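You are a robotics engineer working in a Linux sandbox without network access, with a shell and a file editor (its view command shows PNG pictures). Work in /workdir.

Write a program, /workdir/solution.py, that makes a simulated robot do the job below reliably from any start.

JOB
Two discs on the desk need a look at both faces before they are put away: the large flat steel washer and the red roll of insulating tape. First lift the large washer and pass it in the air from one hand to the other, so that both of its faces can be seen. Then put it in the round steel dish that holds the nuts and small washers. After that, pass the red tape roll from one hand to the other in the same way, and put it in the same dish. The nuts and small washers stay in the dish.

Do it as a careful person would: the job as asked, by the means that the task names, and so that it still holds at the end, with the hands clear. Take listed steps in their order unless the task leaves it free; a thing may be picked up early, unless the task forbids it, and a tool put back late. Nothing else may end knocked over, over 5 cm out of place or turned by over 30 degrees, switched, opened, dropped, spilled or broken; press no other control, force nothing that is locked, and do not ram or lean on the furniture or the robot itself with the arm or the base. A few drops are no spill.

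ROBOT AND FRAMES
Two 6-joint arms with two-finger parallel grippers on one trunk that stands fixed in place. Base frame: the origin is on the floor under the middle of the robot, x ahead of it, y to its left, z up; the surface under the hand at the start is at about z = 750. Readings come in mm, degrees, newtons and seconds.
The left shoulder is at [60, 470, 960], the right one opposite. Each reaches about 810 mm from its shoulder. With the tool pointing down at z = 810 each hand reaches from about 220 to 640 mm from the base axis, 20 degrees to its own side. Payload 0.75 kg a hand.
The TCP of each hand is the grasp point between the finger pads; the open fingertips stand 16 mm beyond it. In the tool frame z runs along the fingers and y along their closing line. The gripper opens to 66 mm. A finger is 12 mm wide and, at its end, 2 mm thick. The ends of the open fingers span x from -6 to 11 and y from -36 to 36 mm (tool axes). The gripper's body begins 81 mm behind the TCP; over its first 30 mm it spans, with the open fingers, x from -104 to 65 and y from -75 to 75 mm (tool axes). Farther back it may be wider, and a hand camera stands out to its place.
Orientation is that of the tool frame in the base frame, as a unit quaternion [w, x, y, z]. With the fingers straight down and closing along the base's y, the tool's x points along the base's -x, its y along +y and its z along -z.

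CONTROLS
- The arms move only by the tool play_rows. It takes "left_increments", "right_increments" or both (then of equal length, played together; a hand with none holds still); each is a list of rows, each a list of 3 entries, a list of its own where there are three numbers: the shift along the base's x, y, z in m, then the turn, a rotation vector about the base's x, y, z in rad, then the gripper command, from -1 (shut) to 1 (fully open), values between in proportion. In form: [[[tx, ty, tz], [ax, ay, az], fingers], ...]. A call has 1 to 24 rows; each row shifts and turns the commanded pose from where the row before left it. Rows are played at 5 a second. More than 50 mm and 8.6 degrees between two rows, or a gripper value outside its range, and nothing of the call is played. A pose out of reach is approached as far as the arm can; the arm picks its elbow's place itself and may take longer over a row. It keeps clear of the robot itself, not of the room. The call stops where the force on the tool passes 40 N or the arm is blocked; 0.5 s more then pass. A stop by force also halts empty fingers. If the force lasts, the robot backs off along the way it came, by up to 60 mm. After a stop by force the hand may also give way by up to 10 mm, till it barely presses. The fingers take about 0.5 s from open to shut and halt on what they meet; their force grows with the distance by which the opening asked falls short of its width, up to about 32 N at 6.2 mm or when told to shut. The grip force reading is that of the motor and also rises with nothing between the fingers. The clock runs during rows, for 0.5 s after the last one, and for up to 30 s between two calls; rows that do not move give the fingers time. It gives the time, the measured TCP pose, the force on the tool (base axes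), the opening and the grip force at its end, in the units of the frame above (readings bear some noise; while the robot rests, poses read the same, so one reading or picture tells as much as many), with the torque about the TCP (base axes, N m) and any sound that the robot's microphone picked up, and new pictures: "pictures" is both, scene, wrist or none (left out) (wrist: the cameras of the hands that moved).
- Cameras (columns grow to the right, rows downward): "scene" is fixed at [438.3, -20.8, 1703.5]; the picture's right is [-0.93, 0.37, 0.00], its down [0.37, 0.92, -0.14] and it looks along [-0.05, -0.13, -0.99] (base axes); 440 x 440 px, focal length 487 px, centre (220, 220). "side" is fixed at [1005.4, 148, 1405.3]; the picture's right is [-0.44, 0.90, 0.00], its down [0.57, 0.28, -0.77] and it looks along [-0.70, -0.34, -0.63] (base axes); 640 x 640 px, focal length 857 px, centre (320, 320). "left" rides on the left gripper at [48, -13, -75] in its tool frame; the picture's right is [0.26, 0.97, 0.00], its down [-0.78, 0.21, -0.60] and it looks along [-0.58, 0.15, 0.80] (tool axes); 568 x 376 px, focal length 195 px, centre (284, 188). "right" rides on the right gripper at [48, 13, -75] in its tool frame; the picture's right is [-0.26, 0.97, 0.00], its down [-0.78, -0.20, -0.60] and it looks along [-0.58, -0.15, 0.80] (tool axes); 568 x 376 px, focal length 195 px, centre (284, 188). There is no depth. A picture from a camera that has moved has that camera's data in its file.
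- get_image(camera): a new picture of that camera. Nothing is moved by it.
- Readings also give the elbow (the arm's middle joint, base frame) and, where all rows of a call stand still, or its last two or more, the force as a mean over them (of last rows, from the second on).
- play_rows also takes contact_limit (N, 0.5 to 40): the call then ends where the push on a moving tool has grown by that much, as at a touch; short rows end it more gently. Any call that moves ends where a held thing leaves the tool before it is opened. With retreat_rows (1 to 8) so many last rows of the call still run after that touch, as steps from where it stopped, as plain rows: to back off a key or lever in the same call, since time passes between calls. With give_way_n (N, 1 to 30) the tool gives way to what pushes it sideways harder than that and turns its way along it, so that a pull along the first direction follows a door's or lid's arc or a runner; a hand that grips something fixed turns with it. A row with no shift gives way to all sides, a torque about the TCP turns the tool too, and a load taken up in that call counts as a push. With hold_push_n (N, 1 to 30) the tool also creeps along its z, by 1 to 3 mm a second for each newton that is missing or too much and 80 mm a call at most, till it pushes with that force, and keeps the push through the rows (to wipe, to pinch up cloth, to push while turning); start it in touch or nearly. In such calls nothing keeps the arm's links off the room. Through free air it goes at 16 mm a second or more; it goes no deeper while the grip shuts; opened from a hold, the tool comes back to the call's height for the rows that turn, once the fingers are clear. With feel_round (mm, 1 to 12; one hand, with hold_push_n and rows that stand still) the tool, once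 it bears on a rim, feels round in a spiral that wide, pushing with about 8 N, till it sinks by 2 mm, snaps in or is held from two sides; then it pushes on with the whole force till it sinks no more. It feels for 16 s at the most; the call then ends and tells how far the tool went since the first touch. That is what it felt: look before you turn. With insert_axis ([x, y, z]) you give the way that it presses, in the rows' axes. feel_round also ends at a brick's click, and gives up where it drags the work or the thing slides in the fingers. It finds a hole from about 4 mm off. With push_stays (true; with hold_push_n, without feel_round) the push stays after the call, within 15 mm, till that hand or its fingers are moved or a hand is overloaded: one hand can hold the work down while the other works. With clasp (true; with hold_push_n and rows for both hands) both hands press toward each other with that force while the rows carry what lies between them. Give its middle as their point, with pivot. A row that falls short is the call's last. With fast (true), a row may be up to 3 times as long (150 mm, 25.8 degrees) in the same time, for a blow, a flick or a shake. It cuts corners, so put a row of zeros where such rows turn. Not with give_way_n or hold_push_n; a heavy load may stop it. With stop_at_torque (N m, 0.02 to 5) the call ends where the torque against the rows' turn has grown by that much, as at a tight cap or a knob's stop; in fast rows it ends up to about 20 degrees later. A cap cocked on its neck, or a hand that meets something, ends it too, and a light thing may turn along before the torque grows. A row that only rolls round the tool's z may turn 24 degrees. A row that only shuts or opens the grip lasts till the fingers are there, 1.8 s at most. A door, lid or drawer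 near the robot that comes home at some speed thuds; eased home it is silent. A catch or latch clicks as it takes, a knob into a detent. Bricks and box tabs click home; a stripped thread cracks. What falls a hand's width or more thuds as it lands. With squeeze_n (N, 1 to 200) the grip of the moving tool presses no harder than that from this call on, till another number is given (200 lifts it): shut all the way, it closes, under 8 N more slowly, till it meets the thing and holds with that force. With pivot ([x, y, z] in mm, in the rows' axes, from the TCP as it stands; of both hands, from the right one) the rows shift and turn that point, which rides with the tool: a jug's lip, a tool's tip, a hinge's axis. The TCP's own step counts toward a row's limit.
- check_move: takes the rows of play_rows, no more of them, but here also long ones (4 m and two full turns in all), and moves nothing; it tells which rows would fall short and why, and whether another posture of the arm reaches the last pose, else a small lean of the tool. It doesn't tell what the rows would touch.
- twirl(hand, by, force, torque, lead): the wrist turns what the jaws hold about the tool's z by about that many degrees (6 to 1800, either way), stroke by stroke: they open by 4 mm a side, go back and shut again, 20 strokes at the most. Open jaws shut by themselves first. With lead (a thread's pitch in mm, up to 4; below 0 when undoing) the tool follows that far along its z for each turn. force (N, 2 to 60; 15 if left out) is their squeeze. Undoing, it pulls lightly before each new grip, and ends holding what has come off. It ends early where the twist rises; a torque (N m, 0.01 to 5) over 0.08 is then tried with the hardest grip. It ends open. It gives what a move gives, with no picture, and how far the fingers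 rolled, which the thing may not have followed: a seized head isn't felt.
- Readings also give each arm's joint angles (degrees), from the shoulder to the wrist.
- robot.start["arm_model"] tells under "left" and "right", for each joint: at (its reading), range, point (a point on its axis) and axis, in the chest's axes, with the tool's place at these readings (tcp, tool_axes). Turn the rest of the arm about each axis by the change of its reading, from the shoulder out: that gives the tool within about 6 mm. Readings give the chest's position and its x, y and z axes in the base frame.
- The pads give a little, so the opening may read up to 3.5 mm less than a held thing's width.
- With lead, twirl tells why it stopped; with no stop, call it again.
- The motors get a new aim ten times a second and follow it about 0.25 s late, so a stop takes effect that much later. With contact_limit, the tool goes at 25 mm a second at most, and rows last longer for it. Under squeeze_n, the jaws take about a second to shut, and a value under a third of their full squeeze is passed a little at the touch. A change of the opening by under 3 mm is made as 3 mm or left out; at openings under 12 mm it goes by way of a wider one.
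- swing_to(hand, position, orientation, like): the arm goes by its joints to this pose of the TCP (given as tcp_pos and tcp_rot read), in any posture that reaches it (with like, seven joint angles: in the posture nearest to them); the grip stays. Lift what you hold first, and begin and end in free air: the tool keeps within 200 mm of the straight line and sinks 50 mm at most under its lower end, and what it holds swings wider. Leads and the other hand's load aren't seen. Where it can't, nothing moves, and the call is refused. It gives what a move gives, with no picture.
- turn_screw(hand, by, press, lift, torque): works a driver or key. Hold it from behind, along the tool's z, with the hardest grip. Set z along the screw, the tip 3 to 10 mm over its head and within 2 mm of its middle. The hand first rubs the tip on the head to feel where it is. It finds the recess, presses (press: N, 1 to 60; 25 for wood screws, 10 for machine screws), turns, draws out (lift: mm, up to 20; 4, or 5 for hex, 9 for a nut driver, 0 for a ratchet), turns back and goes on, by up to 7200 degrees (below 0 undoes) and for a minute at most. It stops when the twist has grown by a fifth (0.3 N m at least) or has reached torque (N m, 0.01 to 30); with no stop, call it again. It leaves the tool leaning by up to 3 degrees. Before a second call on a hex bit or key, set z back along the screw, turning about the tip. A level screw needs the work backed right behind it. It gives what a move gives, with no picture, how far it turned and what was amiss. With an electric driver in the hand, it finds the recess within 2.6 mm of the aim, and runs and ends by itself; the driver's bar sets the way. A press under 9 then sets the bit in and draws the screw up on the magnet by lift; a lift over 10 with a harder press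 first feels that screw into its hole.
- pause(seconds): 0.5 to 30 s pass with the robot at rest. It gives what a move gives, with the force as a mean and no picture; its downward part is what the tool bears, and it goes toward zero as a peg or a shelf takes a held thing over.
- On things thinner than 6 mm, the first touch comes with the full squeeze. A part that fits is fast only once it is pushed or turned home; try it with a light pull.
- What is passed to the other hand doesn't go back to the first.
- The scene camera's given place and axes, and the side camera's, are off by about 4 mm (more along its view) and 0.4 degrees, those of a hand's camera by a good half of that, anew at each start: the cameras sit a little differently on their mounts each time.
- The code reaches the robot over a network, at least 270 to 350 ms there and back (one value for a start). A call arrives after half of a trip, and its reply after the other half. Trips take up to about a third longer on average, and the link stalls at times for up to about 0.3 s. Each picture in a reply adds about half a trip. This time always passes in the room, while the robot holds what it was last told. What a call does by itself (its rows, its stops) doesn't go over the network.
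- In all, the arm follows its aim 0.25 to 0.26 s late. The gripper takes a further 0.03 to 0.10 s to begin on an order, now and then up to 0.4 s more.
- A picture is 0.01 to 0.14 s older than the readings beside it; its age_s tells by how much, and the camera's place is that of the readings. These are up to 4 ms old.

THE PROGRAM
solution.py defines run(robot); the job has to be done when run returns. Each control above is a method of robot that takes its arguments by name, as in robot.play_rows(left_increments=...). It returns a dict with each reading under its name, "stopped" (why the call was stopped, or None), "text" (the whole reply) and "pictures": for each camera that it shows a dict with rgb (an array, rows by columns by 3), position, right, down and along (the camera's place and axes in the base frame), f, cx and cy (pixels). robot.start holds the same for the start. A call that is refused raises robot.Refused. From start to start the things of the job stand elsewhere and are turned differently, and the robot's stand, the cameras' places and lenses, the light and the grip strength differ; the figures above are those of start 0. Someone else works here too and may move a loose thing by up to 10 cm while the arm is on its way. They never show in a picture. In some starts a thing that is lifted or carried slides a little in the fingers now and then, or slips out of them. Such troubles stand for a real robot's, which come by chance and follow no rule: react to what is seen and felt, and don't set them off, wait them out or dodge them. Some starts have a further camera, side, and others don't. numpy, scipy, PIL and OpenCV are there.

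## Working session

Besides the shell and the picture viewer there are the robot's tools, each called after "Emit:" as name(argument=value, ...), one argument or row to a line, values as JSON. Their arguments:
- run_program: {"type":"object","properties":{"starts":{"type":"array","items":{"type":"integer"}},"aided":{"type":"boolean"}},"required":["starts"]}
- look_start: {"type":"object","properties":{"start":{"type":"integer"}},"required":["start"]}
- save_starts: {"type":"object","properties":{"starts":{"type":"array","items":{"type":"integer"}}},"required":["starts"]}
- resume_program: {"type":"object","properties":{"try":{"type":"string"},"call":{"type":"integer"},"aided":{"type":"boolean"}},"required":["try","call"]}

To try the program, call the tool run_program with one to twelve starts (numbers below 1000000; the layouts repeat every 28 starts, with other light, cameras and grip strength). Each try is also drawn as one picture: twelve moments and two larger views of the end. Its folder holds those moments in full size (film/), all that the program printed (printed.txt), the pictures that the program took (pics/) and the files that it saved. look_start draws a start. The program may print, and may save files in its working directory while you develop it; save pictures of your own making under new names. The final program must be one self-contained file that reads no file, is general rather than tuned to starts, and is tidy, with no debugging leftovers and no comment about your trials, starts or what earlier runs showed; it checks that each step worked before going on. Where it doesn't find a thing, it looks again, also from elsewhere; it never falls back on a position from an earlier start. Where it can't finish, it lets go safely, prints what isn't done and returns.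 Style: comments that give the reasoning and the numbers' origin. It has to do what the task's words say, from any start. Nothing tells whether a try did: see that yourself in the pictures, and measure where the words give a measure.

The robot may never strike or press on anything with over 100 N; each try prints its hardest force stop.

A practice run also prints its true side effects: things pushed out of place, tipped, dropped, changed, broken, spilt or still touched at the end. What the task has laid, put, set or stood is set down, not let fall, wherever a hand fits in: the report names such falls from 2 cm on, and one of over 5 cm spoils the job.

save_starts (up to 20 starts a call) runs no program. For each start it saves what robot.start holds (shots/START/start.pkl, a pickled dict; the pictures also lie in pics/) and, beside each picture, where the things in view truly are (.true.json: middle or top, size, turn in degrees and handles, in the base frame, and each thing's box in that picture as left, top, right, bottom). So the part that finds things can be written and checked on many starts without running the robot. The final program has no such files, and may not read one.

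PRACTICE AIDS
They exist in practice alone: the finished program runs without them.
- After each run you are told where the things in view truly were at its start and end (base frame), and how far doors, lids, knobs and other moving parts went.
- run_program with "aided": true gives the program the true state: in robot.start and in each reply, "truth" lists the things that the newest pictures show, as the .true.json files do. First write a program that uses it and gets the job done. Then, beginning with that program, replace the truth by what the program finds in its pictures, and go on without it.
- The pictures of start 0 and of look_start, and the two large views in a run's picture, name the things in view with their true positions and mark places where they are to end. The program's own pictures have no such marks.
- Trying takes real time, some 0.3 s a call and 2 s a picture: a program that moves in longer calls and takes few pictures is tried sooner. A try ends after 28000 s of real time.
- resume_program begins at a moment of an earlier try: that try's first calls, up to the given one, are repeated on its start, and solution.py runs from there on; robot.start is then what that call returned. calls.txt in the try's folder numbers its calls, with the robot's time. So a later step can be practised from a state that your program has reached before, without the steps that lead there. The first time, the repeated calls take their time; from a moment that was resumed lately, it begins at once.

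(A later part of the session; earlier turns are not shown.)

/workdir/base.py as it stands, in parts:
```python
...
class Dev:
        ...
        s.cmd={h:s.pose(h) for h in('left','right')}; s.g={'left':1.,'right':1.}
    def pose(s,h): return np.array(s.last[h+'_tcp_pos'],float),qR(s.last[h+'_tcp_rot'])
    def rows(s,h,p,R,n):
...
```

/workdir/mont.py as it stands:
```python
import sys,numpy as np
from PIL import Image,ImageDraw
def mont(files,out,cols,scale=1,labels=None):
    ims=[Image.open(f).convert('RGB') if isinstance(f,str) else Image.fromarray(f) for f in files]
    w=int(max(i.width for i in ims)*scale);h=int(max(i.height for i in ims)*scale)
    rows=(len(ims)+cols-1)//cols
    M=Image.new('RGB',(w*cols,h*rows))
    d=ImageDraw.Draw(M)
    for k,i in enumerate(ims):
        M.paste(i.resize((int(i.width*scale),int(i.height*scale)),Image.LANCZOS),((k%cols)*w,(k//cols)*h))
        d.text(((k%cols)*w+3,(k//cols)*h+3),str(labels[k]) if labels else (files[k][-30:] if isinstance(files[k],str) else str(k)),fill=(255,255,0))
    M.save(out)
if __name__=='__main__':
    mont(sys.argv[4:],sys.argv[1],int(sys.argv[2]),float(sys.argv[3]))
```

```bash
mkdir -p /workdir/src; cd /workdir; cat > src/10_geom.py <<'E'
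from collections import namedtuple

import cv2
import numpy as np
from scipy.ndimage import map_coordinates
from scipy.optimize import least_squares
from scipy.spatial.transform import Rotation

# ---------------------------------------------------------------- the things
# Lengths are in mm and angles in degrees throughout.
DESK = 750.0
UP = np.array([0.0, 0.0, 1.0])

# outer: radius; hole: radius of the bore; seen: radius of the face's inner
# edge as a camera sees it (the tape's red ends at its card core).
Disc = namedtuple("Disc", "name outer hole seen thick")
WASHER = Disc("large washer", 33.5, 15.6, 15.6, 4.0)
TAPE = Disc("red tape roll", 31.0, 16.0, 18.6, 19.0)
DISH_RADIUS = 74.0      # at the rim
DISH_RIM = 42.0         # above the desk
DISH_FLOOR = 14.0       # above the desk


# ------------------------------------------------------------------ geometry
def unit(v):
    v = np.asarray(v, float)
    return v / np.linalg.norm(v)


def turn(axis, degrees):
    return Rotation.from_rotvec(unit(axis) * np.radians(degrees)).as_matrix()


def rotvec(matrix):
    return Rotation.from_matrix(matrix).as_rotvec()


def angle(a, b):
    return np.degrees(np.arccos(np.clip(unit(a) @ unit(b), -1, 1)))


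def least_turn(a, b):
    """The smallest rotation that takes direction a to direction b."""
    axis = np.cross(a, b)
    return turn(axis, angle(a, b)) if np.linalg.norm(axis) > 1e-9 else np.eye(3)


def plane_axes(normal):
    """Two unit vectors in the plane; for a level one, the base's x and y."""
    u = unit(np.cross([0.0, 1.0, 0.0] if abs(normal[1]) < 0.9 else UP, normal))
    return u, np.cross(normal, u)


def circle(centre, normal, radius, count):
    """Points on a circle, and the outward direction at each."""
    u, v = plane_axes(normal)
    t = np.linspace(0, 2 * np.pi, count, endpoint=False)[:, None]
    out = np.cos(t) * u + np.sin(t) * v
    return centre + radius * out, out


X, Y, Z = np.eye(3)
DOWN = np.diag([-1.0, 1.0, -1.0])   # the tool's axes with the fingers straight down
E
cat > src/20_vis.py <<'E'
# ------------------------------------------------------------------- pictures
class View:
    """One picture with its pinhole camera, in the base's or a tool's frame."""

    def __init__(self, picture, position=None, axes=None):
        self.position = np.array(picture["position"] if position is None else position, float)
        self.axes = (np.column_stack([picture[k] for k in ("right", "down", "along")])
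                     if axes is None else axes)
        self.f = picture["f"]
        self.centre = np.array([picture["cx"], picture["cy"]])
        # A slight blur evens out the grain. Colour shares don't depend on the
        # exposure; the 20 added keeps them quiet in the black parts.
        self.rgb = cv2.GaussianBlur(picture["rgb"].astype(np.float32), (0, 0), 0.7)
        r, g, b = self.rgb.transpose(2, 0, 1)
        total = r + g + b + 20
        self.light = np.log(total)
        self.warm = (r - b) / total     # wood about 0.25, steel about 0
        self.red = (r - g) / total      # tape about 0.35, wood about 0.12
        self.free = np.ones(r.shape, np.float32)    # 0 where a finger hides the view

    def project(self, points):
        c = (np.asarray(points) - self.position) @ self.axes
        return self.centre + self.f * c[..., :2] / np.maximum(c[..., 2:], 1e-3)

    def sample(self, image, pixels, outside=np.nan):
        return map_coordinates(image, [pixels[..., 1] - 0.5, pixels[..., 0] - 0.5],
                               order=1, cval=outside)

    def shows(self, pixels):
        return self.sample(self.free, pixels, 0.0) > 0.99

    def flatten(self, image, points):
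        """The image's values at points in space; NaN where they can't be seen."""
        pixels = self.project(points)
        return np.where(self.shows(pixels), self.sample(image, pixels), np.nan).astype(np.float32)


CELL = 2.0      # of a search grid; about one pixel of the scene camera


def grid(centre, normal, half_u, half_v):
    u, v = plane_axes(normal)
    a = np.arange(-half_u, half_u + 1, CELL)[:, None, None]
    b = np.arange(-half_v, half_v + 1, CELL)[None, :, None]
    return centre + a * u + b * v


def sector_means(flat, r_from, r_to, sectors=12):
    """Around every cell, the mean in each sector of a band (NaN if mostly hidden)."""
    n = int(np.ceil(r_to / CELL))
    a, b = np.mgrid[-n:n + 1, -n:n + 1] * CELL
    band = (np.hypot(a, b) >= r_from) & (np.hypot(a, b) <= r_to)
    index = ((np.arctan2(b, a) / (2 * np.pi) + 0.5) * sectors).astype(int) % sectors
    seen, values = np.isfinite(flat).astype(np.float32), np.nan_to_num(flat)
    means = []
    for k in range(sectors):
        kernel = (band & (index == k)).astype(np.float32)
        kernel /= kernel.sum()
        share = cv2.filter2D(seen, -1, kernel, borderType=cv2.BORDER_CONSTANT)
        total = cv2.filter2D(values, -1, kernel, borderType=cv2.BORDER_CONSTANT)
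        means.append(np.where(share > 0.6, total / np.maximum(share, 0.6), np.nan))
    return np.array(means)


def all_round(contrast, least=6):
    """Mean of the weaker half of the visible sectors: only a round thing scores."""
    count = np.isfinite(contrast).sum(0)
    ordered = np.sort(np.nan_to_num(contrast, nan=9.0), axis=0)
    weak = np.arange(len(contrast))[:, None, None] < (count + 1) // 2
    return np.where(count >= least, (ordered * weak).sum(0) / np.maximum(weak.sum(0), 1), -1.0)


def search(view, thing, points):
    """Where on a grid of points the thing's upper face fits best, and how well."""
    if thing is WASHER:         # a grey band, with wood both inside and outside
        flat = view.flatten(view.warm, points)
        band = sector_means(flat, 19, 30)
        contrast = np.minimum(sector_means(flat, 37, 44) - band,
                              1.5 * (sector_means(flat, 0, 11, 1) - band))
    elif thing is TAPE:         # a red band; its red side may show outside the face
        flat = view.flatten(view.red, points)
        band = sector_means(flat, 21, 29)
        contrast = band - np.fmax(sector_means(flat, 8, 16),
                                  0.5 * (sector_means(flat, 33, 38) + sector_means(flat, 44, 50)))
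    else:                       # the dish: a grey disc on wood
        flat = view.flatten(view.warm, points)
        inside = np.maximum(sector_means(flat, 58, 71), sector_means(flat, 15, 55))
        contrast = sector_means(flat, 77, 88) - inside
    score = all_round(contrast)
    best = np.unravel_index(score.argmax(), score.shape)
    return points[best], score[best]
E
cat > t.py <<'E'
exec(open('src/10_geom.py').read());exec(open('src/20_vis.py').read())
import pickle,json,time
np.set_printoptions(precision=2,suppress=True,linewidth=200)
for cam in('scene','side'):
  for th,n,z in((WASHER,'large steel washer',754),(TAPE,'insulating tape',769),('dish','steel parts dish',792)):
    o=[];sec=[]
    for i in range(40):
        s=pickle.load(open(f'shots/{i}/start.pkl','rb'))
        T=[t for c in('scene','side','left','right') for t in json.load(open(f'shots/{i}/pics/000_{c}.true.json'))['things'] if t['name']==n][0]
        v=View(s['pictures'][cam]);G=grid(np.array([500,0,z]),UP,330,550)
        t0=time.time();p,sc=search(v,th,G);dt=time.time()-t0
        o.append((np.linalg.norm(p[:2]-T['centre'][:2]),sc))
        px=v.project(np.array([*T['centre'][:2],z]));r=(90 if th=='dish' else 40)*v.f/900
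        cv2.circle(v.free,(int(px[0]),int(px[1])),int(r),0,-1);sec.append(search(v,th,G)[1])
    o=np.array(o);print(cam,n,'t',dt,'err',np.percentile(o[:,0],[50,90]),'score',np.percentile(o[:,1],[0,10,50]),'second',np.sort(sec)[-3:],[(i,*o[i].round(2).tolist()) for i in range(40) if o[i,0]>14 or o[i,1]<.08])
E
python3 t.py
```

```text
scene large steel washer t 0.31320881843566895 err [5.83 9.87] score [0.03 0.12 0.16] second [0.05 0.05 0.09] [(19, 3.61, 0.03)]
scene insulating tape t 0.5699453353881836 err [ 6.08 10.22] score [0.09 0.15 0.17] second [0.05 0.07 0.09] []
scene steel parts dish t 0.5419430732727051 err [6.08 9.54] score [0.09 0.12 0.15] second [0.06 0.07 0.07] []
side large steel washer t 0.31718945503234863 err [4.24 8.08] score [0.12 0.15 0.19] second [0.06 0.06 0.07] []
side insulating tape t 0.6748769283294678 err [4.12 8.06] score [0.   0.02 0.08] second [0.05 0.19 0.21] [(0, 6.71, 0.03), (2, 5.0, 0.05), (4, 7.28, 0.01), (8, 2.0, 0.02), (9, 294.25, 0.0), (14, 3.61, 0.04), (15, 7.62, 0.01), (16, 2.0, 0.0), (17, 4.0, 0.05), (18, 4.0, 0.05), (19, 8.06, 0.06), (22, 3.16, 0.08), (24, 8.06, 0.06), (25, 2.83, 0.07), (31, 5.0, 0.06), (32, 3.61, 0.07), (33, 12.21, 0.05), (34, 12.65, 0.05), (36, 5.66, 0.02), (38, 8.06, 0.04)]
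side steel parts dish t 0.5145854949951172 err [4.36 7.22] score [0.08 0.16 0.19] second [0.09 0.11 0.11] [(7, 4.47, 0.08)]
```

```bash
cd /workdir; python3 mont.py v/a.png 4 1 $(for i in 19 16 17 18 20 21 22 23 24 25 26 27; do echo shots/$i/pics/000_scene.png; done)
```

```text
(no output)
```

View /workdir/v/a.png

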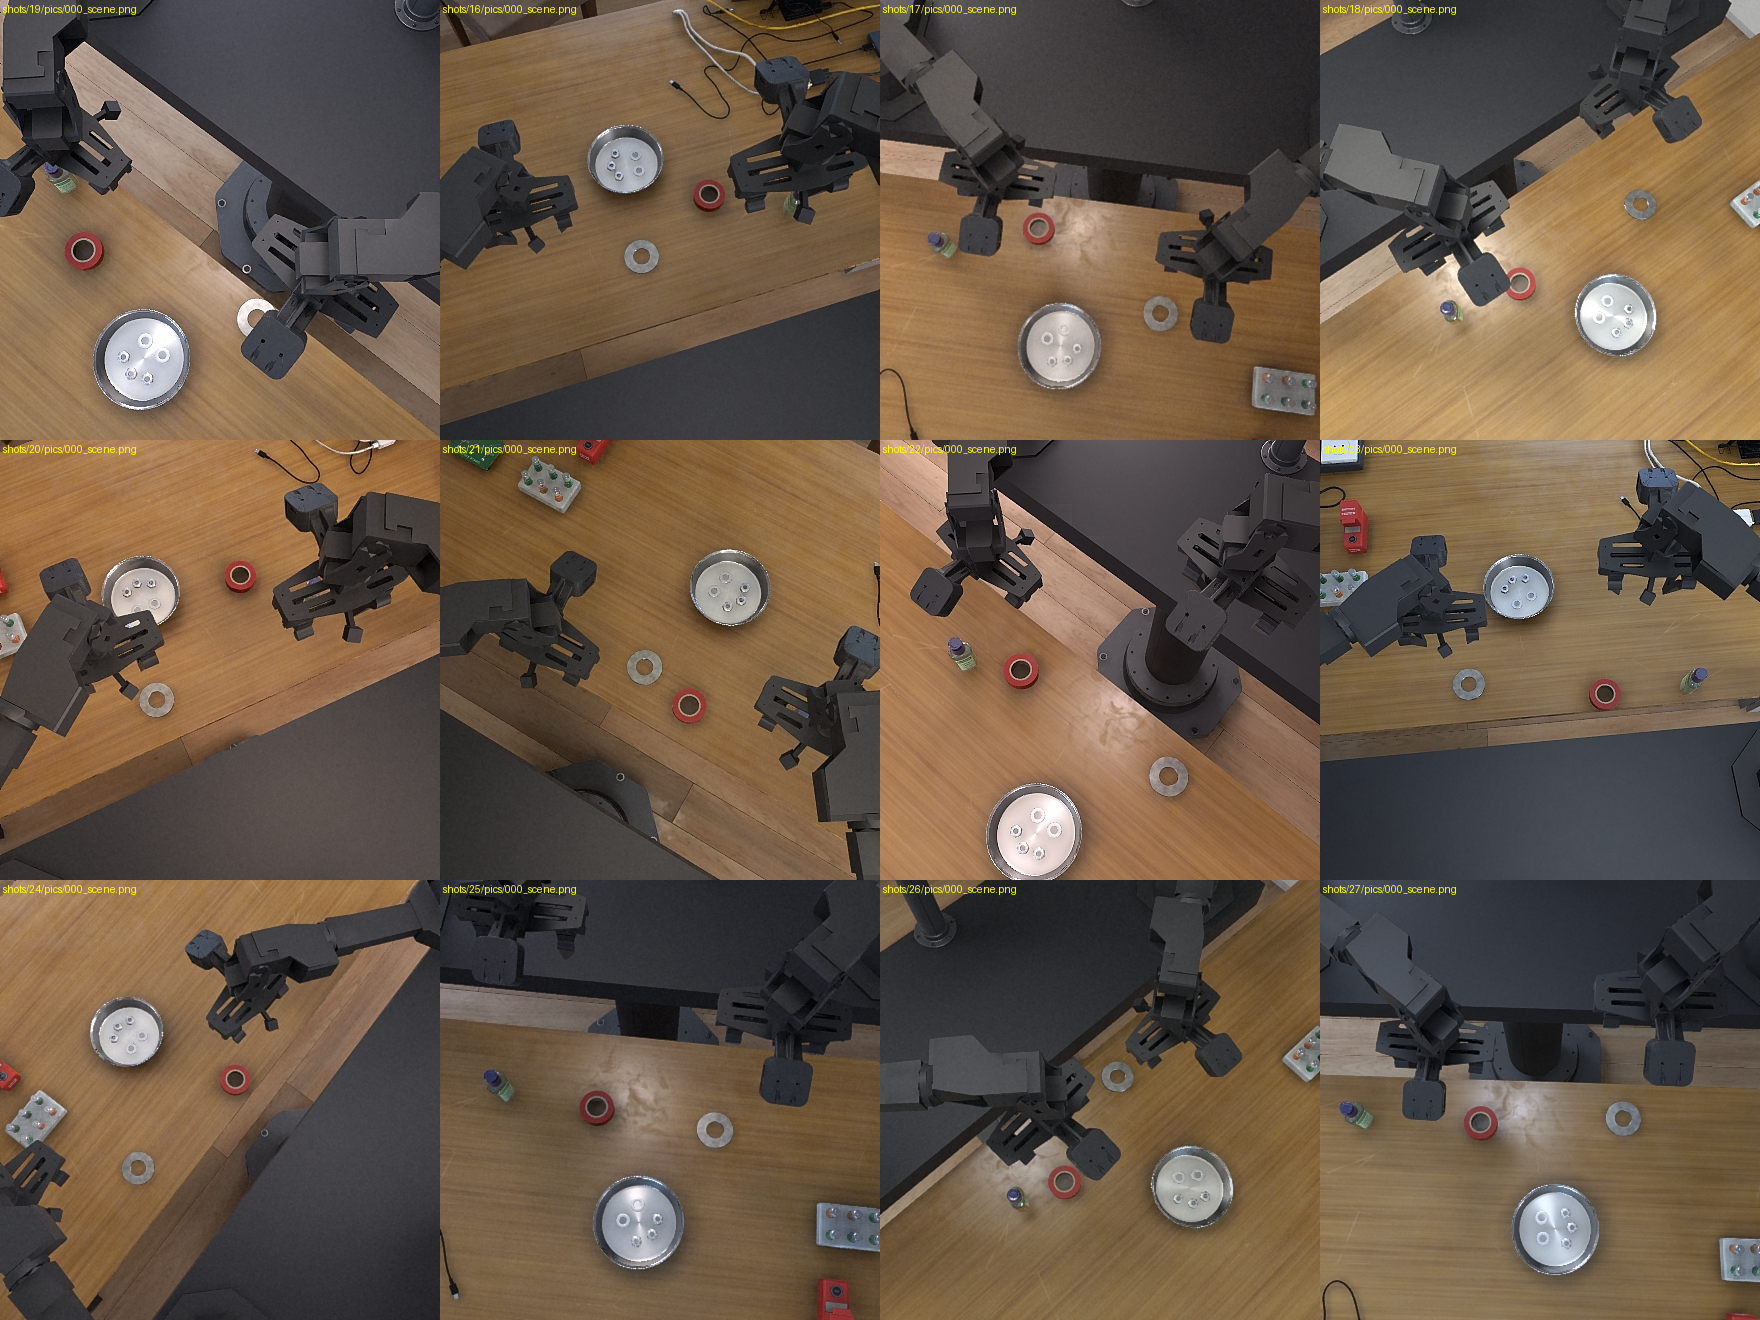

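```bash
cd /workdir; cat > t.py <<'E'
import numpy as np
from scipy.optimize import least_squares
r=np.median(np.load('corners.npy'),0)
P=np.array([47.7,-12.6,-75.3]);C=np.array([[0.256,-0.776,-0.577],[0.967,0.205,0.153],[0,-0.597,0.802]])
def pr(X): c=(X-P)@C;return 195.3*c[:2]/c[2]
def res(x):
    o=[]
    for s,a,b in((-1,r[4],r[5]),(1,r[10],r[11])):
        B=np.array([8.6,33*s,16]);d=pr(B+20*np.array([x[0],x[1]*s,-1]))-pr(B);o.append(np.degrees(np.arctan(d[1]/d[0]))-a)
        B=np.array([-1.55,33*s,16]);d=pr(B+20*np.array([x[2],x[3]*s,-1]))-pr(B);o.append(np.degrees(np.arctan(d[0]/d[1]))-b)
    return o
print(least_squares(res,[.1,.4,-.1,0]).x)
E
python3 t.py
```

```text
[ 0.21978492  0.38671342 -0.34301924  0.08914273]
```

```bash
cd /workdir; cat > src/25_hand.py <<'E'
# ------------------------------------------------------- the cameras on the hands
# A fingertip's outline in the tool frame, as the hand camera shows it: the two
# corners of its end, and the slopes of the two edges that run back from them.
TIP_Z = 16.0
TIP_CORNERS_X = (8.6, -1.6)
TIP_X = float(np.mean(TIP_CORNERS_X))
NEAR_EDGE, FAR_EDGE = np.array([0.22, 0.387, -1.0]), np.array([-0.343, 0.089, -1.0])


def finger_outline(side, opening, length):
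    mirror = np.array([1.0, side, 1.0])
    near, far = (np.array([x, opening / 2, TIP_Z]) for x in TIP_CORNERS_X)
    return np.array([near + length * NEAR_EDGE, near, far, far + length * FAR_EDGE]) * mirror


def outline_points(view, side, opening):
    """Pixels along a finger's outline, and the outward direction at each."""
    corners = view.project(finger_outline(side, opening, 22.0))
    share = np.linspace(0.15, 0.85, 10)[:, None]
    pixels, normals = [], []
    for a, b in zip(corners[:-1], corners[1:]):
        normal = unit([b[1] - a[1], a[0] - b[0]])
        normal *= np.sign(normal @ (a - corners.mean(0)))
        pixels.append(a + share * (b - a))
        normals.append(np.tile(normal, (len(share), 1)))
    return np.vstack(pixels), np.vstack(normals)


def find_mount(view, opening):
    """The camera's true place on the tool, from where it shows the open fingertips.

    A mount is off by about 2 mm, which would go straight into every aim.
    Returns None if the black fingers don't stand out from what is behind them.
    """
    given, bright = view.position.copy(), view.rgb[..., 0]
    shifts = np.stack(np.meshgrid(*[np.arange(-18, 19)] * 2), -1).reshape(-1, 1, 2)
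    steps = np.arange(-3, 3.01, 0.25)
    edges = []
    for side in (-1, 1):
        pixels, normals = outline_points(view, side, opening)
        rise = (view.sample(bright, pixels + shifts + 1.5 * normals)
                - view.sample(bright, pixels + shifts - 1.5 * normals))
        pixels = pixels + shifts[np.clip(rise, -30, 30).mean(1).argmax()]
        profile = view.sample(bright, pixels[:, None] + steps[:, None] * normals[:, None])
        weight = np.clip(np.gradient(profile, axis=1), 0, None) ** 4 + 1e-9
        edges.append(pixels + (weight @ steps / weight.sum(1))[:, None] * normals)

    def misses(offset):
        view.position = given + offset
        found = [outline_points(view, side, opening) for side in (-1, 1)]
        return np.concatenate([((e - p) * n).sum(1) for e, (p, n) in zip(edges, found)])

    fit = least_squares(misses, np.zeros(3), loss="cauchy", f_scale=0.5)
    view.position = given
    good = np.mean(abs(fit.fun) < 0.8) > 0.8 and np.linalg.norm(fit.x) < 10
    return given + fit.x if good else None


def hide_fingers(view, opening):
    height, width = view.free.shape
    for side in (-1, 1):
        outline = view.project(finger_outline(side, opening, 50.0))
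        ends = [outline[k] + 400 * unit(outline[k] - outline[j]) for k, j in ((3, 2), (0, 1))]
        corner = [width / 2 + side * 2 * width, 3 * height]
        polygon = np.vstack([outline, ends[0], corner, ends[1]])
        cv2.fillPoly(view.free, [np.round(polygon - 0.5).astype(np.int32)], 0.0)
    view.free = cv2.erode(view.free, np.ones((3, 3), np.uint8))


# ------------------------------------------------------------ the pose of a disc
# centre and normal are those of the face toward the camera; share is the part
# of its two edges, as far as they are in view, that the picture bears out.
Fit = namedtuple("Fit", "centre normal share count")
EDGE_POINTS = 72


def edge_model(view, disc, centre, normal, deep):
    """Pixels on the face's outer and inner edge, and the way off the face at each.

    deep marks the outer points that are taken on the rear face, where a side
    wall of the face's own colour shows.
    """
    pixels, normals = [], []
    for radius, sign, depth in ((disc.outer, 1, deep[:, None] * disc.thick), (disc.seen, -1, 0)):
        points, out = circle(centre, normal, radius, EDGE_POINTS)
        points = points - depth * normal
        here = view.project(points)
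        along = view.project(points + np.cross(normal, out)) - here
        across = along[:, ::-1] * [1, -1] / np.linalg.norm(along, axis=1, keepdims=True)
        across *= np.sign(((view.project(points + sign * out) - here) * across).sum(1))[:, None]
        pixels.append(here)
        normals.append(across)
    return np.vstack(pixels), np.vstack(normals)


def deep_side(view, disc, centre, normal):
    points, out = circle(centre, normal, disc.outer, EDGE_POINTS)
    return (((view.position - points) * out).sum(1) > 0) & (disc is TAPE)


def edge_strength(view, disc, pixels, normals):
    """How clearly the face ends at these pixels; about 1 for a plain edge."""
    def step(image):
        return (view.sample(image, pixels + 1.2 * normals, 0.0)
                - view.sample(image, pixels - 1.2 * normals, 0.0))
    if disc is TAPE:
        return np.maximum(-step(view.red), 0) / 0.1
    # Steel is told from wood by its colour and from the other hand by its brightness.
    return np.hypot(step(view.light) / 0.3, step(view.warm) / 0.1)


def fit_disc(view, disc, centre, normal, lean=4.0):
    """Fit the disc's pose to its edges, from a guess good to a few pixels.

    lean is how many degrees the guessed normal may be off.
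    """
    guess, (u, v) = np.array(normal), plane_axes(normal)
    state = np.array([*centre, 0.0, 0.0])

    def pose(x):
        return x[:3], unit(guess + np.radians(x[3]) * u + np.radians(x[4]) * v)

    for reach in (7.0, 5.0, 3.0, 2.5):
        deep = deep_side(view, disc, *pose(state))
        pixels, normals = edge_model(view, disc, *pose(state), deep)
        steps = np.arange(-reach, reach + 0.01, 0.25)
        line = pixels[:, None] + steps[:, None] * normals[:, None]
        strength = edge_strength(view, disc, line, normals[:, None])
        # The first clear edge off the face: a side wall adds a second one behind it.
        peak = np.zeros(strength.shape, bool)
        peak[:, 1:-1] = (strength[:, 1:-1] > strength[:, :-2]) & (strength[:, 1:-1] >= strength[:, 2:])
        peak &= strength > np.maximum(0.55 * strength.max(1, keepdims=True), 0.3)
        edges = line[np.arange(len(line)), peak.argmax(1)]
        in_view = view.shows(pixels + 2 * normals) & view.shows(pixels - 2 * normals)
        used = in_view & peak.any(1) & view.shows(edges + 1.5 * normals)
        if used.sum() < 25:
            return Fit(*pose(state), 0.0, 0)

        def misses(x):
            model, across = edge_model(view, disc, *pose(x), deep)
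            return np.concatenate([((edges - model) * across).sum(1)[used], x[3:] / lean])

        fit = least_squares(misses, state, loss="cauchy", f_scale=reach / 4, max_nfev=30)
        state = fit.x
    count = int((abs(fit.fun[:-2]) < 1.0).sum())
    return Fit(*pose(state), count / in_view.sum(), count)


def guesses(view, disc, centre, normal, spread, depths, best=3):
    """The places within spread of a guess at which the disc's edges fit best."""
    pixels_per_mm = view.f / np.linalg.norm(centre - view.position)
    side = np.arange(-spread, spread + 0.01, 2.0 / pixels_per_mm)
    u, v = plane_axes(normal)
    lateral = (side[:, None, None] * u + side[None, :, None] * v).reshape(-1, 3)
    ray = unit(centre - view.position)
    places, scores = [], []
    for depth in depths:
        middle = centre + depth * ray
        deep = deep_side(view, disc, middle, normal)
        normals = edge_model(view, disc, middle, normal, deep)[1][::2]
        points = np.vstack([circle(middle, normal, disc.outer, EDGE_POINTS)[0]
                            - deep[:, None] * disc.thick * normal,
                            circle(middle, normal, disc.seen, EDGE_POINTS)[0]])[::2]
        pixels = view.project(points + lateral[:, None])
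        seen = view.shows(pixels + 2 * normals) & view.shows(pixels - 2 * normals)
        strength = np.minimum(edge_strength(view, disc, pixels, normals), 1.0) * seen
        places.append(middle + lateral)
        scores.append(strength.sum(1) / (seen.sum(1) + 15))
    places, scores = np.vstack(places), np.concatenate(scores)
    for _ in range(best):
        place = places[scores.argmax()]
        yield place
        scores[np.linalg.norm(np.cross(places - place, ray), axis=1) < 5] = -1


def locate(view, disc, centre, normal, spread, lean=4.0):
    """The disc's pose if it is within about spread of the guess, else None."""
    depths = np.arange(-2, 3) * min(spread / 2.5, 7.0)
    best = None
    for place in guesses(view, disc, centre, normal, spread, depths):
        fit = fit_disc(view, disc, place, normal, lean)
        if fit.share > 0.6 and fit.count > 40 and angle(fit.normal, normal) < 3 * lean + 3:
            if best is None or fit.count > best.count:
                best = fit
            if fit.share > 0.85:
                break
    return best
E
cat > dev.py <<'E'
import pickle,json,time,glob,sys
for f in sorted(glob.glob('/workdir/src/*.py')): exec(compile(open(f).read(),f,'exec'))
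from mont import mont
np.set_printoptions(precision=2,suppress=True,linewidth=200)
def qR(q): return Rotation.from_quat([q[1],q[2],q[3],q[0]]).as_matrix()
def toolview(r,h,pic=None):
    p=pic or r['pictures'][h];P=np.array(r[h+'_tcp_pos']);R=qR(r[h+'_tcp_rot'])
    return View(p,R.T@(p['position']-P),R.T@np.c_[p['right'],p['down'],p['along']]),P,R
def draw(v,disc,fit,box=(130,10,440,260),k=2,gam=.7):
    im=(255*(v.rgb/255)**gam).astype(np.uint8); im[v.free<.5]=(im[v.free<.5]*[1,1,.5]).astype(np.uint8)
    im=cv2.resize(im,None,fx=k,fy=k,interpolation=cv2.INTER_CUBIC)
    if fit is not None:
        for p in edge_model(v,disc,fit[0],fit[1],deep_side(v,disc,fit[0],fit[1]))[0]: cv2.circle(im,(int(p[0]*k),int(p[1]*k)),1,(0,255,0),-1)
    return im[box[1]*k:box[3]*k,box[0]*k:box[2]*k].copy()
E
cat > t.py <<'E'
exec(open('dev.py').read())
o=[]
for i in range(40):
    s=pickle.load(open(f'shots/{i}/start.pkl','rb'))
    for h in('left','right'):
        v,P,R=toolview(s,h);m=find_mount(v,s[h+'_grip_width'])
        if m is None: print('fail',i,h)
        else:o.append(m-v.position)
print(np.mean(o,0),np.std(o,0))
L=pickle.load(open('runs/003_start9/log.pkl','rb'));ims=[];m=None
for t,r in L:
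    if 'left' in r.get('pictures',{}):
        v,P,R=toolview(r,'left')
        mm=find_mount(v,r['left_grip_width'])
        if m is None:m=mm
        v.position=m;hide_fingers(v,r['left_grip_width'])
        t0=time.time();f=locate(v,WASHER,R.T@([378,43,754]-P),R.T@UP,25)
        print(t,r['left_grip_width'],mm,P,f and (f.centre,P+R@f.centre,np.degrees(R@f.normal)[:2],P+least_turn(R@f.normal,UP)@R@f.centre,round(f.share,2),f.count),round(time.time()-t0,2))
        ims.append(draw(v,WASHER,f,(60,10,400,200),1))
mont(ims,'v/a.png',4,1)
E
python3 t.py | sed 's/array//g;s/np.float64//g'
```

```text
[-0.01  0.1  -0.43] [1.8  1.46 2.13]
start 66.0 [ 48.95 -11.47 -75.47] [ 339.9   99.5 1013.4] (([-27.64, -76.24, 256.26]), ([365.34,  25.78, 756.18]), ([0.59, 2.12]), ([368.02,  35.34, 753.9 ]), (0.99), 142) 0.05
away 66.0 [ 49.08 -11.45 -75.36] [376.4  48.7 903. ] (([  3.69, -17.61, 149.88]), ([371.44,  31.71, 753.08]), ([1.03, 2.1 ]), ([374.14,  37.23, 752.49]), (1.0), 144) 0.07
z 66.0 [ 48.99 -11.21 -75.51] [378.5  44.8 858.5] (([  6.49,  -9.14, 105.77]), ([372.39,  34.84, 752.78]), ([0.26, 2.09]), ([372.87,  38.71, 752.46]), (0.98), 141) 0.07
z 66.0 [ 48.96 -11.25 -75.49] [379.   43.7 819.2] (([ 5.22, -6.49, 66.13]), ([374.02,  36.71, 753.11]), ([0.18, 1.32]), ([374.23,  38.23, 752.95]), (0.95), 137) 0.11
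g 49.9 [ 48.85 -11.22 -75.25] [375.   46.6 806.2] (([ 0.39, -9.43, 50.67]), ([374.49,  37.38, 755.49]), ([0.59, 2.09]), ([375.01,  39.24, 755.19]), (1.0), 137) 0.11
g 33.0 [ 48.95 -11.31 -75.66] [374.6  46.4 806.5] (([-0.48, -9.36, 51.08]), ([374.75,  37.25, 755.38]), ([0.34, 1.51]), ([375.06,  38.6 , 755.16]), (0.99), 126) 0.11
g 16.9 [ 48.26 -11.11 -74.55] [375.   47.1 806.4] (([  0.62, -10.07,  51.01]), ([374.36,  37.44, 755.31]), ([0.99, 1.42]), ([375.24,  38.71, 755.09]), (0.96), 111) 0.11
g 0.0 None [374.3  46.9 806.5] (([ -0.36, -10.05,  51.01]), ([374.45,  37.25, 755.41]), ([-0.39,  0.7 ]), ([374.11,  37.88, 755.29]), (0.96), 104) 0.11
g 33.0 [ 48.94 -11.3  -75.58] [374.7  46.2 806.5] (([ 0.16, -9.09, 51.2 ]), ([374.43,  37.31, 755.27]), ([0.47, 1.54]), ([374.86,  38.7 , 755.04]), (0.97), 124) 0.11
side 33.0 [ 48.84 -11.32 -75.66] [372.3 117.  799.2] (([ -3.22, -78.53,  39.87]), ([375.03,  39.12, 758.04]), ([0.81, 3.95]), ([375.65,  42.14, 752.81]), (0.97), 123) 0.1
touch 33.0 [ 48.93 -11.39 -75.56] [374.1 116.1 797.5] (([ -1.19, -78.32,  39.38]), ([375.29,  37.78, 758.12]), ([1.17, 4.09]), ([376.15,  40.79, 752.65]), (0.94), 120) 0.11
```

View /workdir/v/a.png

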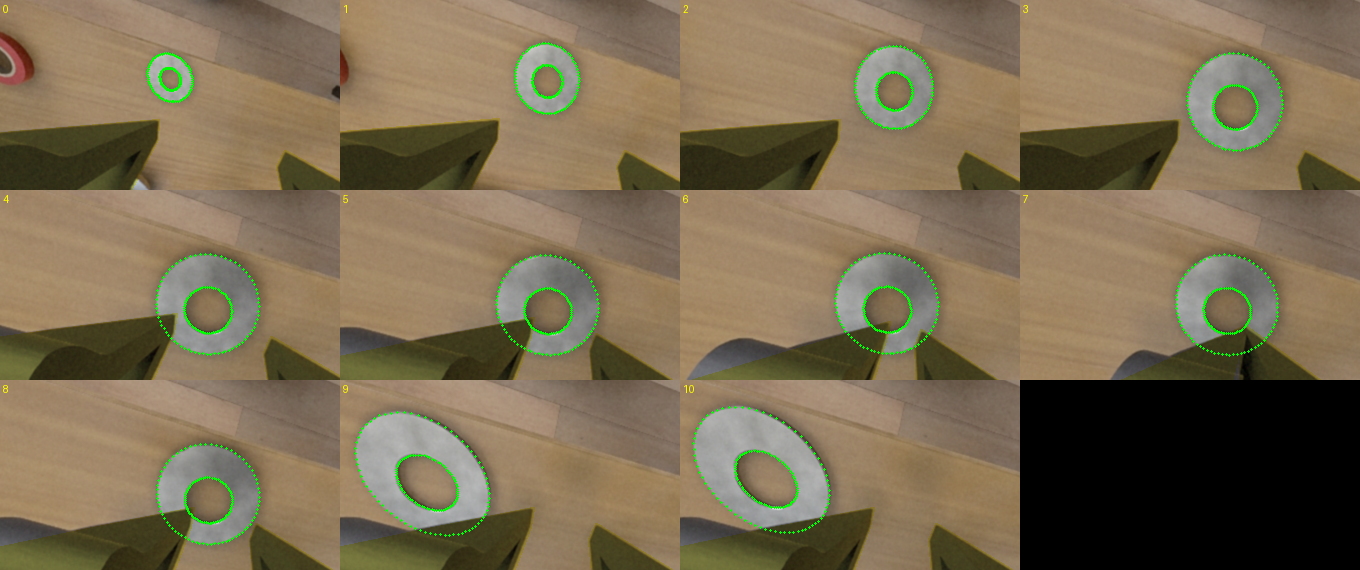

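```bash
cd /workdir; cat > src/30_arm.py <<'E'
# ------------------------------------------------------------------- the arms
# Link lengths as robot.start["arm_model"] gives them; the left arm mirrors the right.
SIDE = {"left": -1.0, "right": 1.0}
OTHER = {"left": "right", "right": "left"}
UPPER_ARM, FOREARM, WRIST_TO_TCP = np.hypot(300.0, 60.0), 300.0, 199.8
ELBOW_BEND = np.degrees(np.arctan2(60.0, 300.0))
TOOL_AXES = np.array([[0, 0, 1.0], [0, 1.0, 0], [-1.0, 0, 0]])
FULL_OPENING = 66.0
# Friction lets each joint trail its command by about this many degrees, either
# way. At the shoulder that is 10 mm at the tool, so every move leads by it.
PLAY = np.array([0.1, 1.0, 0.5, 0.2, 0.25, 0.1])


class Trouble(Exception):
    """A step didn't work; the message says what was seen or felt."""


def shoulder(hand):
    return np.array([60.0, -470.0 * SIDE[hand], 960.0])


def forward(hand, q):
    s = SIDE[hand]
    waist = turn(Z, s * q[0])
    elbow = shoulder(hand) + UPPER_ARM * waist @ turn(Y, q[1] + ELBOW_BEND) @ Z
    forearm = waist @ turn(Y, q[1] + q[2] - 90)
    axes = forearm @ turn(X, s * q[3]) @ turn(Y, q[4]) @ turn(X, s * q[5]) @ TOOL_AXES
    return elbow + FOREARM * forearm[:, 0] + WRIST_TO_TCP * axes[:, 2], axes


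def inverse(hand, position, axes):
    """The six joint angles for a pose, with the elbow up and the wrist bent down."""
    s = SIDE[hand]
    wrist = position - WRIST_TO_TCP * axes[:, 2] - shoulder(hand)
    far = np.linalg.norm(wrist)
    if far > UPPER_ARM + FOREARM - 2:
        raise Trouble(f"a pose is out of the {hand} arm's reach")
    rise = np.degrees(np.arccos((UPPER_ARM ** 2 + far ** 2 - FOREARM ** 2) / (2 * UPPER_ARM * far)))
    bend = np.degrees(np.arccos((far ** 2 - UPPER_ARM ** 2 - FOREARM ** 2) / (2 * UPPER_ARM * FOREARM)))
    waist = np.degrees(np.arctan2(wrist[1], wrist[0]))
    q1, q2 = angle(wrist, Z) - rise - ELBOW_BEND, bend + ELBOW_BEND
    rest = (turn(Z, waist) @ turn(Y, q1 + q2 - 90)).T @ axes @ TOOL_AXES.T
    a, b, c = Rotation.from_matrix(rest).as_euler("XYX", degrees=True)
    return np.array([s * waist, q1, q2, s * a, b, s * c])


def steps_between(start, end, step, degrees):
    return max(1, int(np.ceil(max(np.linalg.norm(end[0] - start[0]) / step,
                                  np.degrees(np.linalg.norm(rotvec(end[1] @ start[1].T))) / degrees))))


class Arm:
    """One arm: its readings, its moves and its camera."""

    def __init__(self, rig, hand):
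        self.rig, self.hand = rig, hand
        self.lead = np.zeros(6)     # where each command stands within its joint's play
        self.opening = FULL_OPENING  # as last commanded
        position, axes = self.pose
        camera = View(rig.reply["pictures"][hand])
        self.camera_axes = axes.T @ camera.axes
        self.mount = axes.T @ (camera.position - position)
        self.calibrated = False

    @property
    def pose(self):
        w, x, y, z = self.rig.reply[self.hand + "_tcp_rot"]
        return (np.array(self.rig.reply[self.hand + "_tcp_pos"], float),
                Rotation.from_quat([x, y, z, w]).as_matrix())

    @property
    def joints(self):
        return inverse(self.hand, *self.pose)

    @property
    def width(self):
        return self.rig.reply[self.hand + "_grip_width"]

    def line(self, position, axes, step=30.0):
        """Joint angles along the straight way to a pose."""
        start, start_axes = self.pose
        count = steps_between(self.pose, (position, axes), step, 6.0)
        swing = rotvec(axes @ start_axes.T)
        return [inverse(self.hand, start + t * (position - start),
                        Rotation.from_rotvec(t * swing).as_matrix() @ start_axes)
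                for t in np.linspace(0, 1, count + 1)[1:]]

    def arc(self, position, axes, step=35.0):
        """Joint angles along an even turn of all joints, which keeps within their ranges."""
        start, end = self.joints, inverse(self.hand, position, axes)
        count = max(steps_between(self.pose, (position, axes), step, 6.0),
                    int(np.ceil(abs(end - start).max() / 7.0)))
        return list(np.linspace(start, end, count + 1)[1:])

    def rows(self, path):
        """Rows that take the joints along a path, each led by its play."""
        before = self.joints
        aim = forward(self.hand, before + self.lead)
        grip = 2 * self.opening / FULL_OPENING - 1
        rows = []
        for q in path:
            # A wish of a quarter degree takes up all of the play; noise takes up little.
            self.lead = np.clip(self.lead + 8 * PLAY * (q - before), -PLAY, PLAY)
            new = forward(self.hand, q + self.lead)
            parts = steps_between(aim, new, 48.0, 8.3)      # a row's limits
            rows += [[((new[0] - aim[0]) / (1000 * parts)).tolist(),
                      (rotvec(new[1] @ aim[1].T) / parts).tolist(), grip]] * parts
            before, aim = q, new
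        return rows

    def still(self):
        return [[0.0, 0.0, 0.0], [0.0, 0.0, 0.0], 2 * self.opening / FULL_OPENING - 1]

    def move(self, position, axes, step=30.0, look=False):
        self.rig.play({self: self.line(position, axes, step)}, look)

    def shift(self, offset, step=30.0, look=False):
        position, axes = self.pose
        self.move(position + offset, axes, step, look)

    def settle(self, position, axes, within=1.5, tries=3):
        """Move until the readings agree with a pose."""
        for _ in range(tries):
            self.move(position, axes)
            here, here_axes = self.pose
            if np.linalg.norm(here - position) < within and angle(here_axes[:, 2], axes[:, 2]) < 1:
                break

    def fingers(self, opening, look=False):
        self.opening = opening
        self.rig.play({self: []}, look, still=3)

    def view(self):
        """The hand camera's newest picture, in the tool's frame."""
        view = View(self.rig.picture(self.hand), self.mount, self.camera_axes)
        if not self.calibrated and self.width > 30 and self.opening > 30:
            mount = find_mount(view, self.width)
            if mount is not None:
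                self.mount = view.position = mount
                self.calibrated = True
        hide_fingers(view, self.width)
        return view


class Rig:
    """The robot, with its newest readings."""

    def __init__(self, robot):
        self.robot, self.reply = robot, robot.start
        self.arms = {hand: Arm(self, hand) for hand in SIDE}

    def play(self, paths, look=False, still=1):
        """Play the arms' paths together; the still rows let the soft joints come to rest."""
        rows = {arm: arm.rows(path) for arm, path in paths.items()}
        count = max(len(r) for r in rows.values()) + still
        rows = {arm: r + [arm.still()] * (count - len(r)) for arm, r in rows.items()}
        for first in range(0, count, 24):
            call = {arm.hand + "_increments": r[first:first + 24] for arm, r in rows.items()}
            if look and first + 24 >= count:
                call["pictures"] = "wrist"
            self.reply = self.robot.play_rows(**call)
            if self.reply["stopped"]:
                for arm in paths:
                    arm.lead = np.zeros(6)
                raise Trouble(self.reply["stopped"])

    def picture(self, camera):
        """A picture taken since the last move."""
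        pictures = self.reply.setdefault("pictures", {})
        if camera not in pictures:
            pictures[camera] = self.robot.get_image(camera=camera)["pictures"][camera]
        return pictures[camera]
E
cat > hooks.py <<'E'

# ---- development hooks
import pickle as _pk, os as _os
np.set_printoptions(precision=1,suppress=True,linewidth=250)
_F=open('dbg.txt','w'); _LOC=[]
def dbg(*a): print(*a,file=_F,flush=True)
_mv=Arm.move
def _move(s,p,R,*a,**k):
    try: _mv(s,p,R,*a,**k)
    finally: dbg('  mv',s.hand[0],'t%.0f'%s.rig.reply['time_s'],p,'err',s.pose[0]-p,np.degrees(rotvec(s.pose[1]@R.T)),'F',s.rig.reply[s.hand+'_force'],'w',s.width,'q',np.delete(s.rig.reply[s.hand+'_joint angles'],2).round())
Arm.move=_move
_fg=Arm.fingers
def _fingers(s,o,*a,**k):
    p=s.pose[0]
    try: _fg(s,o,*a,**k)
    finally: dbg('  fingers',s.hand[0],o,'->',s.width,'gf',s.rig.reply[s.hand+'_gripper_force'],'moved',s.pose[0]-p,'F',s.rig.reply[s.hand+'_force'])
Arm.fingers=_fingers
_vi=View.__init__
def _init(s,pic,*a,**k): _vi(s,pic,*a,**k); s.pic=pic
View.__init__=_init
_lo=locate
def locate(v,disc,c,n,*a,**k):
    f=_lo(v,disc,c,n,*a,**k)
    _LOC.append(dict(pic=v.pic,pos=v.position,axes=v.axes,free=v.free>.5,disc=tuple(disc),c=c,n=n,a=a,k=k,fit=f and tuple(f)))
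    dbg('  loc',len(_LOC)-1,disc.name[-6:],'guess',c,np.degrees(n)[:2],'fit',*((f.centre,np.degrees(f.normal)[:2],round(f.share,2),f.count) if f else (None,)))
    return f
_run=run
def run(robot):
    try: _run(robot)
    finally: _pk.dump(_LOC,open('loc.pkl','wb'))
E
cat > e1.py <<'E'
TIP=np.array([TIP_X,0,TIP_Z])
def want(disc,sign,depth,tilt):
    n=-np.array([np.sin(np.radians(tilt)),0,np.cos(np.radians(tilt))])
    return TIP+sign*(disc.outer+disc.hole)/2*Y+depth*n,n
def pick(arm,disc,c,sign,axes):
    depth=4 if disc is WASHER else 12
    w,n=want(disc,sign,-100,0)
    arm.rig.play({arm:arm.arc(c-axes@w,axes)},True)
    nw=UP
    for k,d in enumerate((-30,-7,-7,depth+(5 if disc is WASHER else 0))):
        p,R=arm.pose;F=least_turn(nw,UP)
        f=locate(arm.view(),disc,(F@R).T@(c-p),R.T@nw,25 if k==0 else 10)
        nw=unit(R@f.normal+(nw if k else 0));F=least_turn(nw,UP);c=p+F@R@f.centre;dbg('c',c,np.degrees(nw))
        arm.opening=34
        w,n=want(disc,sign,d,0);arm.move(c-axes@w,F.T@axes,step=30 if k==0 else 8,look=True)
    f=locate(arm.view(),disc,want(disc,sign,depth,0)[0],n,8)
    arm.fingers(0,True)
    f=locate(arm.view(),disc,want(disc,sign,depth,0)[0],n,8)
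    arm.shift(40*UP,10,True)
    f=locate(arm.view(),disc,want(disc,sign,depth,0)[0],n,8)
    arm.shift(110*UP)
    return f
def over(g,t,disc,f,gs,pre):
    M=np.array([420,0,960.])
    Rg=turn(X,90*SIDE[g.hand])@DOWN
    ts=-SIDE[g.hand]*SIDE[t.hand]*0+gs
    g.rig.play({g:g.arc(M-Rg@f.centre,Rg)},True)
    f=locate(g.view(),disc,f.centre,f.normal,8)
    p,R=g.pose;n=-R@f.normal;c=p+R@f.centre+disc.thick*n
    Rt=turn(X,90*SIDE[t.hand])@DOWN
    depth=10 if disc is WASHER else 12
    w,nt=want(disc,ts,-80,pre);Rt=least_turn(Rt@nt,n)@Rt
    t.opening=36
    t.rig.play({t:t.arc(c-Rt@w,Rt)},True)
    for k,d in enumerate((-30,-7,-7,depth)):
        p,R=t.pose
        f=locate(t.view(),disc,R.T@(c-p),R.T@n,25 if k==0 else 10)
        if f is None: t.rig.picture('side');return None
        n=unit(R@f.normal+(n if k else 0));c=p+R@f.centre;dbg('c',c,np.degrees(n))
        w,nt=want(disc,ts,d,pre);Rt=least_turn(Rt@nt,n)@Rt
        t.move(c-Rt@w,Rt,step=30 if k==0 else 8,look=True)
    f=locate(t.view(),disc,w,nt,8)
    t.fingers(0,True);dbg('giver w',g.width);t.rig.picture('side')
    f=locate(t.view(),disc,w,nt,8)
    g.fingers(32);dbg('taker w',t.width)
    g.shift(-70*g.pose[1][:,2],12)
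    f=locate(t.view(),disc,w,nt,8)
    return f
def park(h): return np.array([330,-540*SIDE[h],1020.]),DOWN
def run(robot):
    rig=Rig(robot);L,R=rig.arms['left'],rig.arms['right']
    rig.play({a:a.arc(*park(a.hand)) for a in(L,R)})
    v=View(rig.picture('scene'))
    c={th:search(v,th,grid(np.array([500,0,z]),UP,330,550))[0] for th,z in((WASHER,754),(TAPE,769),('dish',792))}
    for disc,g,t in((WASHER,L,R),(TAPE,R,L)):
        gs=-SIDE[g.hand]
        f=pick(g,disc,c[disc],gs,DOWN)
        d=c['dish']-shoulder(t.hand);far=np.hypot(*d[:2])-15;tilt=max(0,np.degrees(np.arcsin((far-578)/216)));dbg('tilt',tilt)
        pre=max(0,tilt/2)
        M=np.array([420,0,960.])
        f=over(g,t,disc,f,gs,pre)
        if f is None: return
        rig.play({g:g.arc(*park(g.hand))})
        A=turn(Z,np.degrees(np.arctan2(d[1],d[0])))@turn(Y,-tilt)@DOWN
        goal=c['dish']-15*unit([d[0],d[1],0]);goal[2]=900
        rig.play({t:t.arc(goal-A@f.centre,A)},True)
        f=locate(t.view(),disc,f.centre,f.normal,8)
        for z in(850,810):
            goal[2]=z+disc.thick;t.move(goal-A@f.centre,A,look=True)
        goal[2]=768+disc.thick+30*np.sin(np.radians(tilt-pre));t.move(goal-A@f.centre,A,8,look=True);rig.picture('side')
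        t.fingers(30,True);t.shift(-30*A[:,2],8,True);t.shift(80*UP,look=True)
        rig.play({t:t.arc(*park(t.hand))});rig.picture('scene')
E
cat > mk.sh <<'E'
cd /workdir; cat src/*.py $@ hooks.py > solution.py; python3 -c "compile(open('solution.py').read(),'s','exec')"
E
sed -i 's/^    ts=.*/    ts=gs/' e1.py; bash mk.sh e1.py
```

```text
(no output)
```

Emit:
run_program(
  starts=[17],
)

```text
start 17: the program ran to its end; ended at 36 s after 15 calls; force stops 0; side effects: big washer is still touched; picture: runs/005_start17/film.png
truly, at the start (base frame, mm): large steel washer middle [447.0, 129.0, 752.0], turned 13.0 degrees; steel parts dish middle [532.0, -50.0, 771.0], turned -54.0 degrees; insulating tape middle [316.0, -128.0, 759.0], turned 27.0 degrees; blue press top middle [381.0, -296.0, 850.0], turned to 0.0 degrees (shut 0.0, open 20.0); gel bottle cap middle [381.0, -296.0, 836.0], turned 154.0 degrees; hand gel bottle middle [381.0, -296.0, 794.0], turned 154.0 degrees; rechargeable battery middle [537.0, 329.0, 778.0], turned 95.0 degrees; nut middle [533.0, -18.0, 768.0], turned -44.0 degrees; washer middle [502.0, -47.0, 765.0], turned -54.0 degrees; washer middle [524.0, -76.0, 765.0], turned -54.0 degrees; rechargeable battery middle [573.0, 329.0, 778.0], turned -16.0 degrees; rechargeable battery middle [537.0, 365.0, 778.0], turned 58.0 degrees; nut middle [556.0, -32.0, 768.0], turned -14.0 degrees; rechargeable battery middle [573.0, 365.0, 778.0], turned -53.0 degrees; nut middle [562.0, -60.0, 768.0], turned -54.0 degrees; battery rack middle [555.0, 365.0, 761.0], turned -90.0 degrees
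truly, at the end (base frame, mm): large steel washer middle [428.0, 1.0, 960.0], turned 1.0 degrees; steel parts dish middle [532.0, -50.0, 771.0], turned -54.0 degrees; insulating tape middle [316.0, -128.0, 759.0], turned 27.0 degrees; washer middle [502.0, -47.0, 765.0], turned -54.0 degrees; nut middle [533.0, -18.0, 768.0], turned -44.0 degrees; washer middle [524.0, -76.0, 765.0], turned -54.0 degrees; nut middle [556.0, -32.0, 768.0], turned -14.0 degrees; nut middle [562.0, -60.0, 768.0], turned -54.0 degrees; blue press top middle [381.0, -296.0, 850.0], turned to 0.0 degrees (shut 0.0, open 20.0); gel bottle cap middle [381.0, -296.0, 836.0], turned 154.0 degrees; hand gel bottle middle [381.0, -296.0, 794.0], turned 154.0 degrees; rechargeable battery middle [537.0, 329.0, 778.0], turned 95.0 degrees; rechargeable battery middle [573.0, 329.0, 778.0], turned -16.0 degrees; rechargeable battery middle [537.0, 365.0, 778.0], turned 58.0 degrees; rechargeable battery middle [573.0, 365.0, 778.0], turned -53.0 degrees; small usb plug middle [728.0, -283.0, 753.0], turned -58.0 degrees
truly, parts that move: blue press top turns from 0 (shut) to 20 (open) degrees: 0 at the start, 0 to 0 on the way, 0 at the end; parts scale tare button slides from 0 (shut) to 2 (open) mm: -0 at the start, -0 to -0 on the way, -0 at the end
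```

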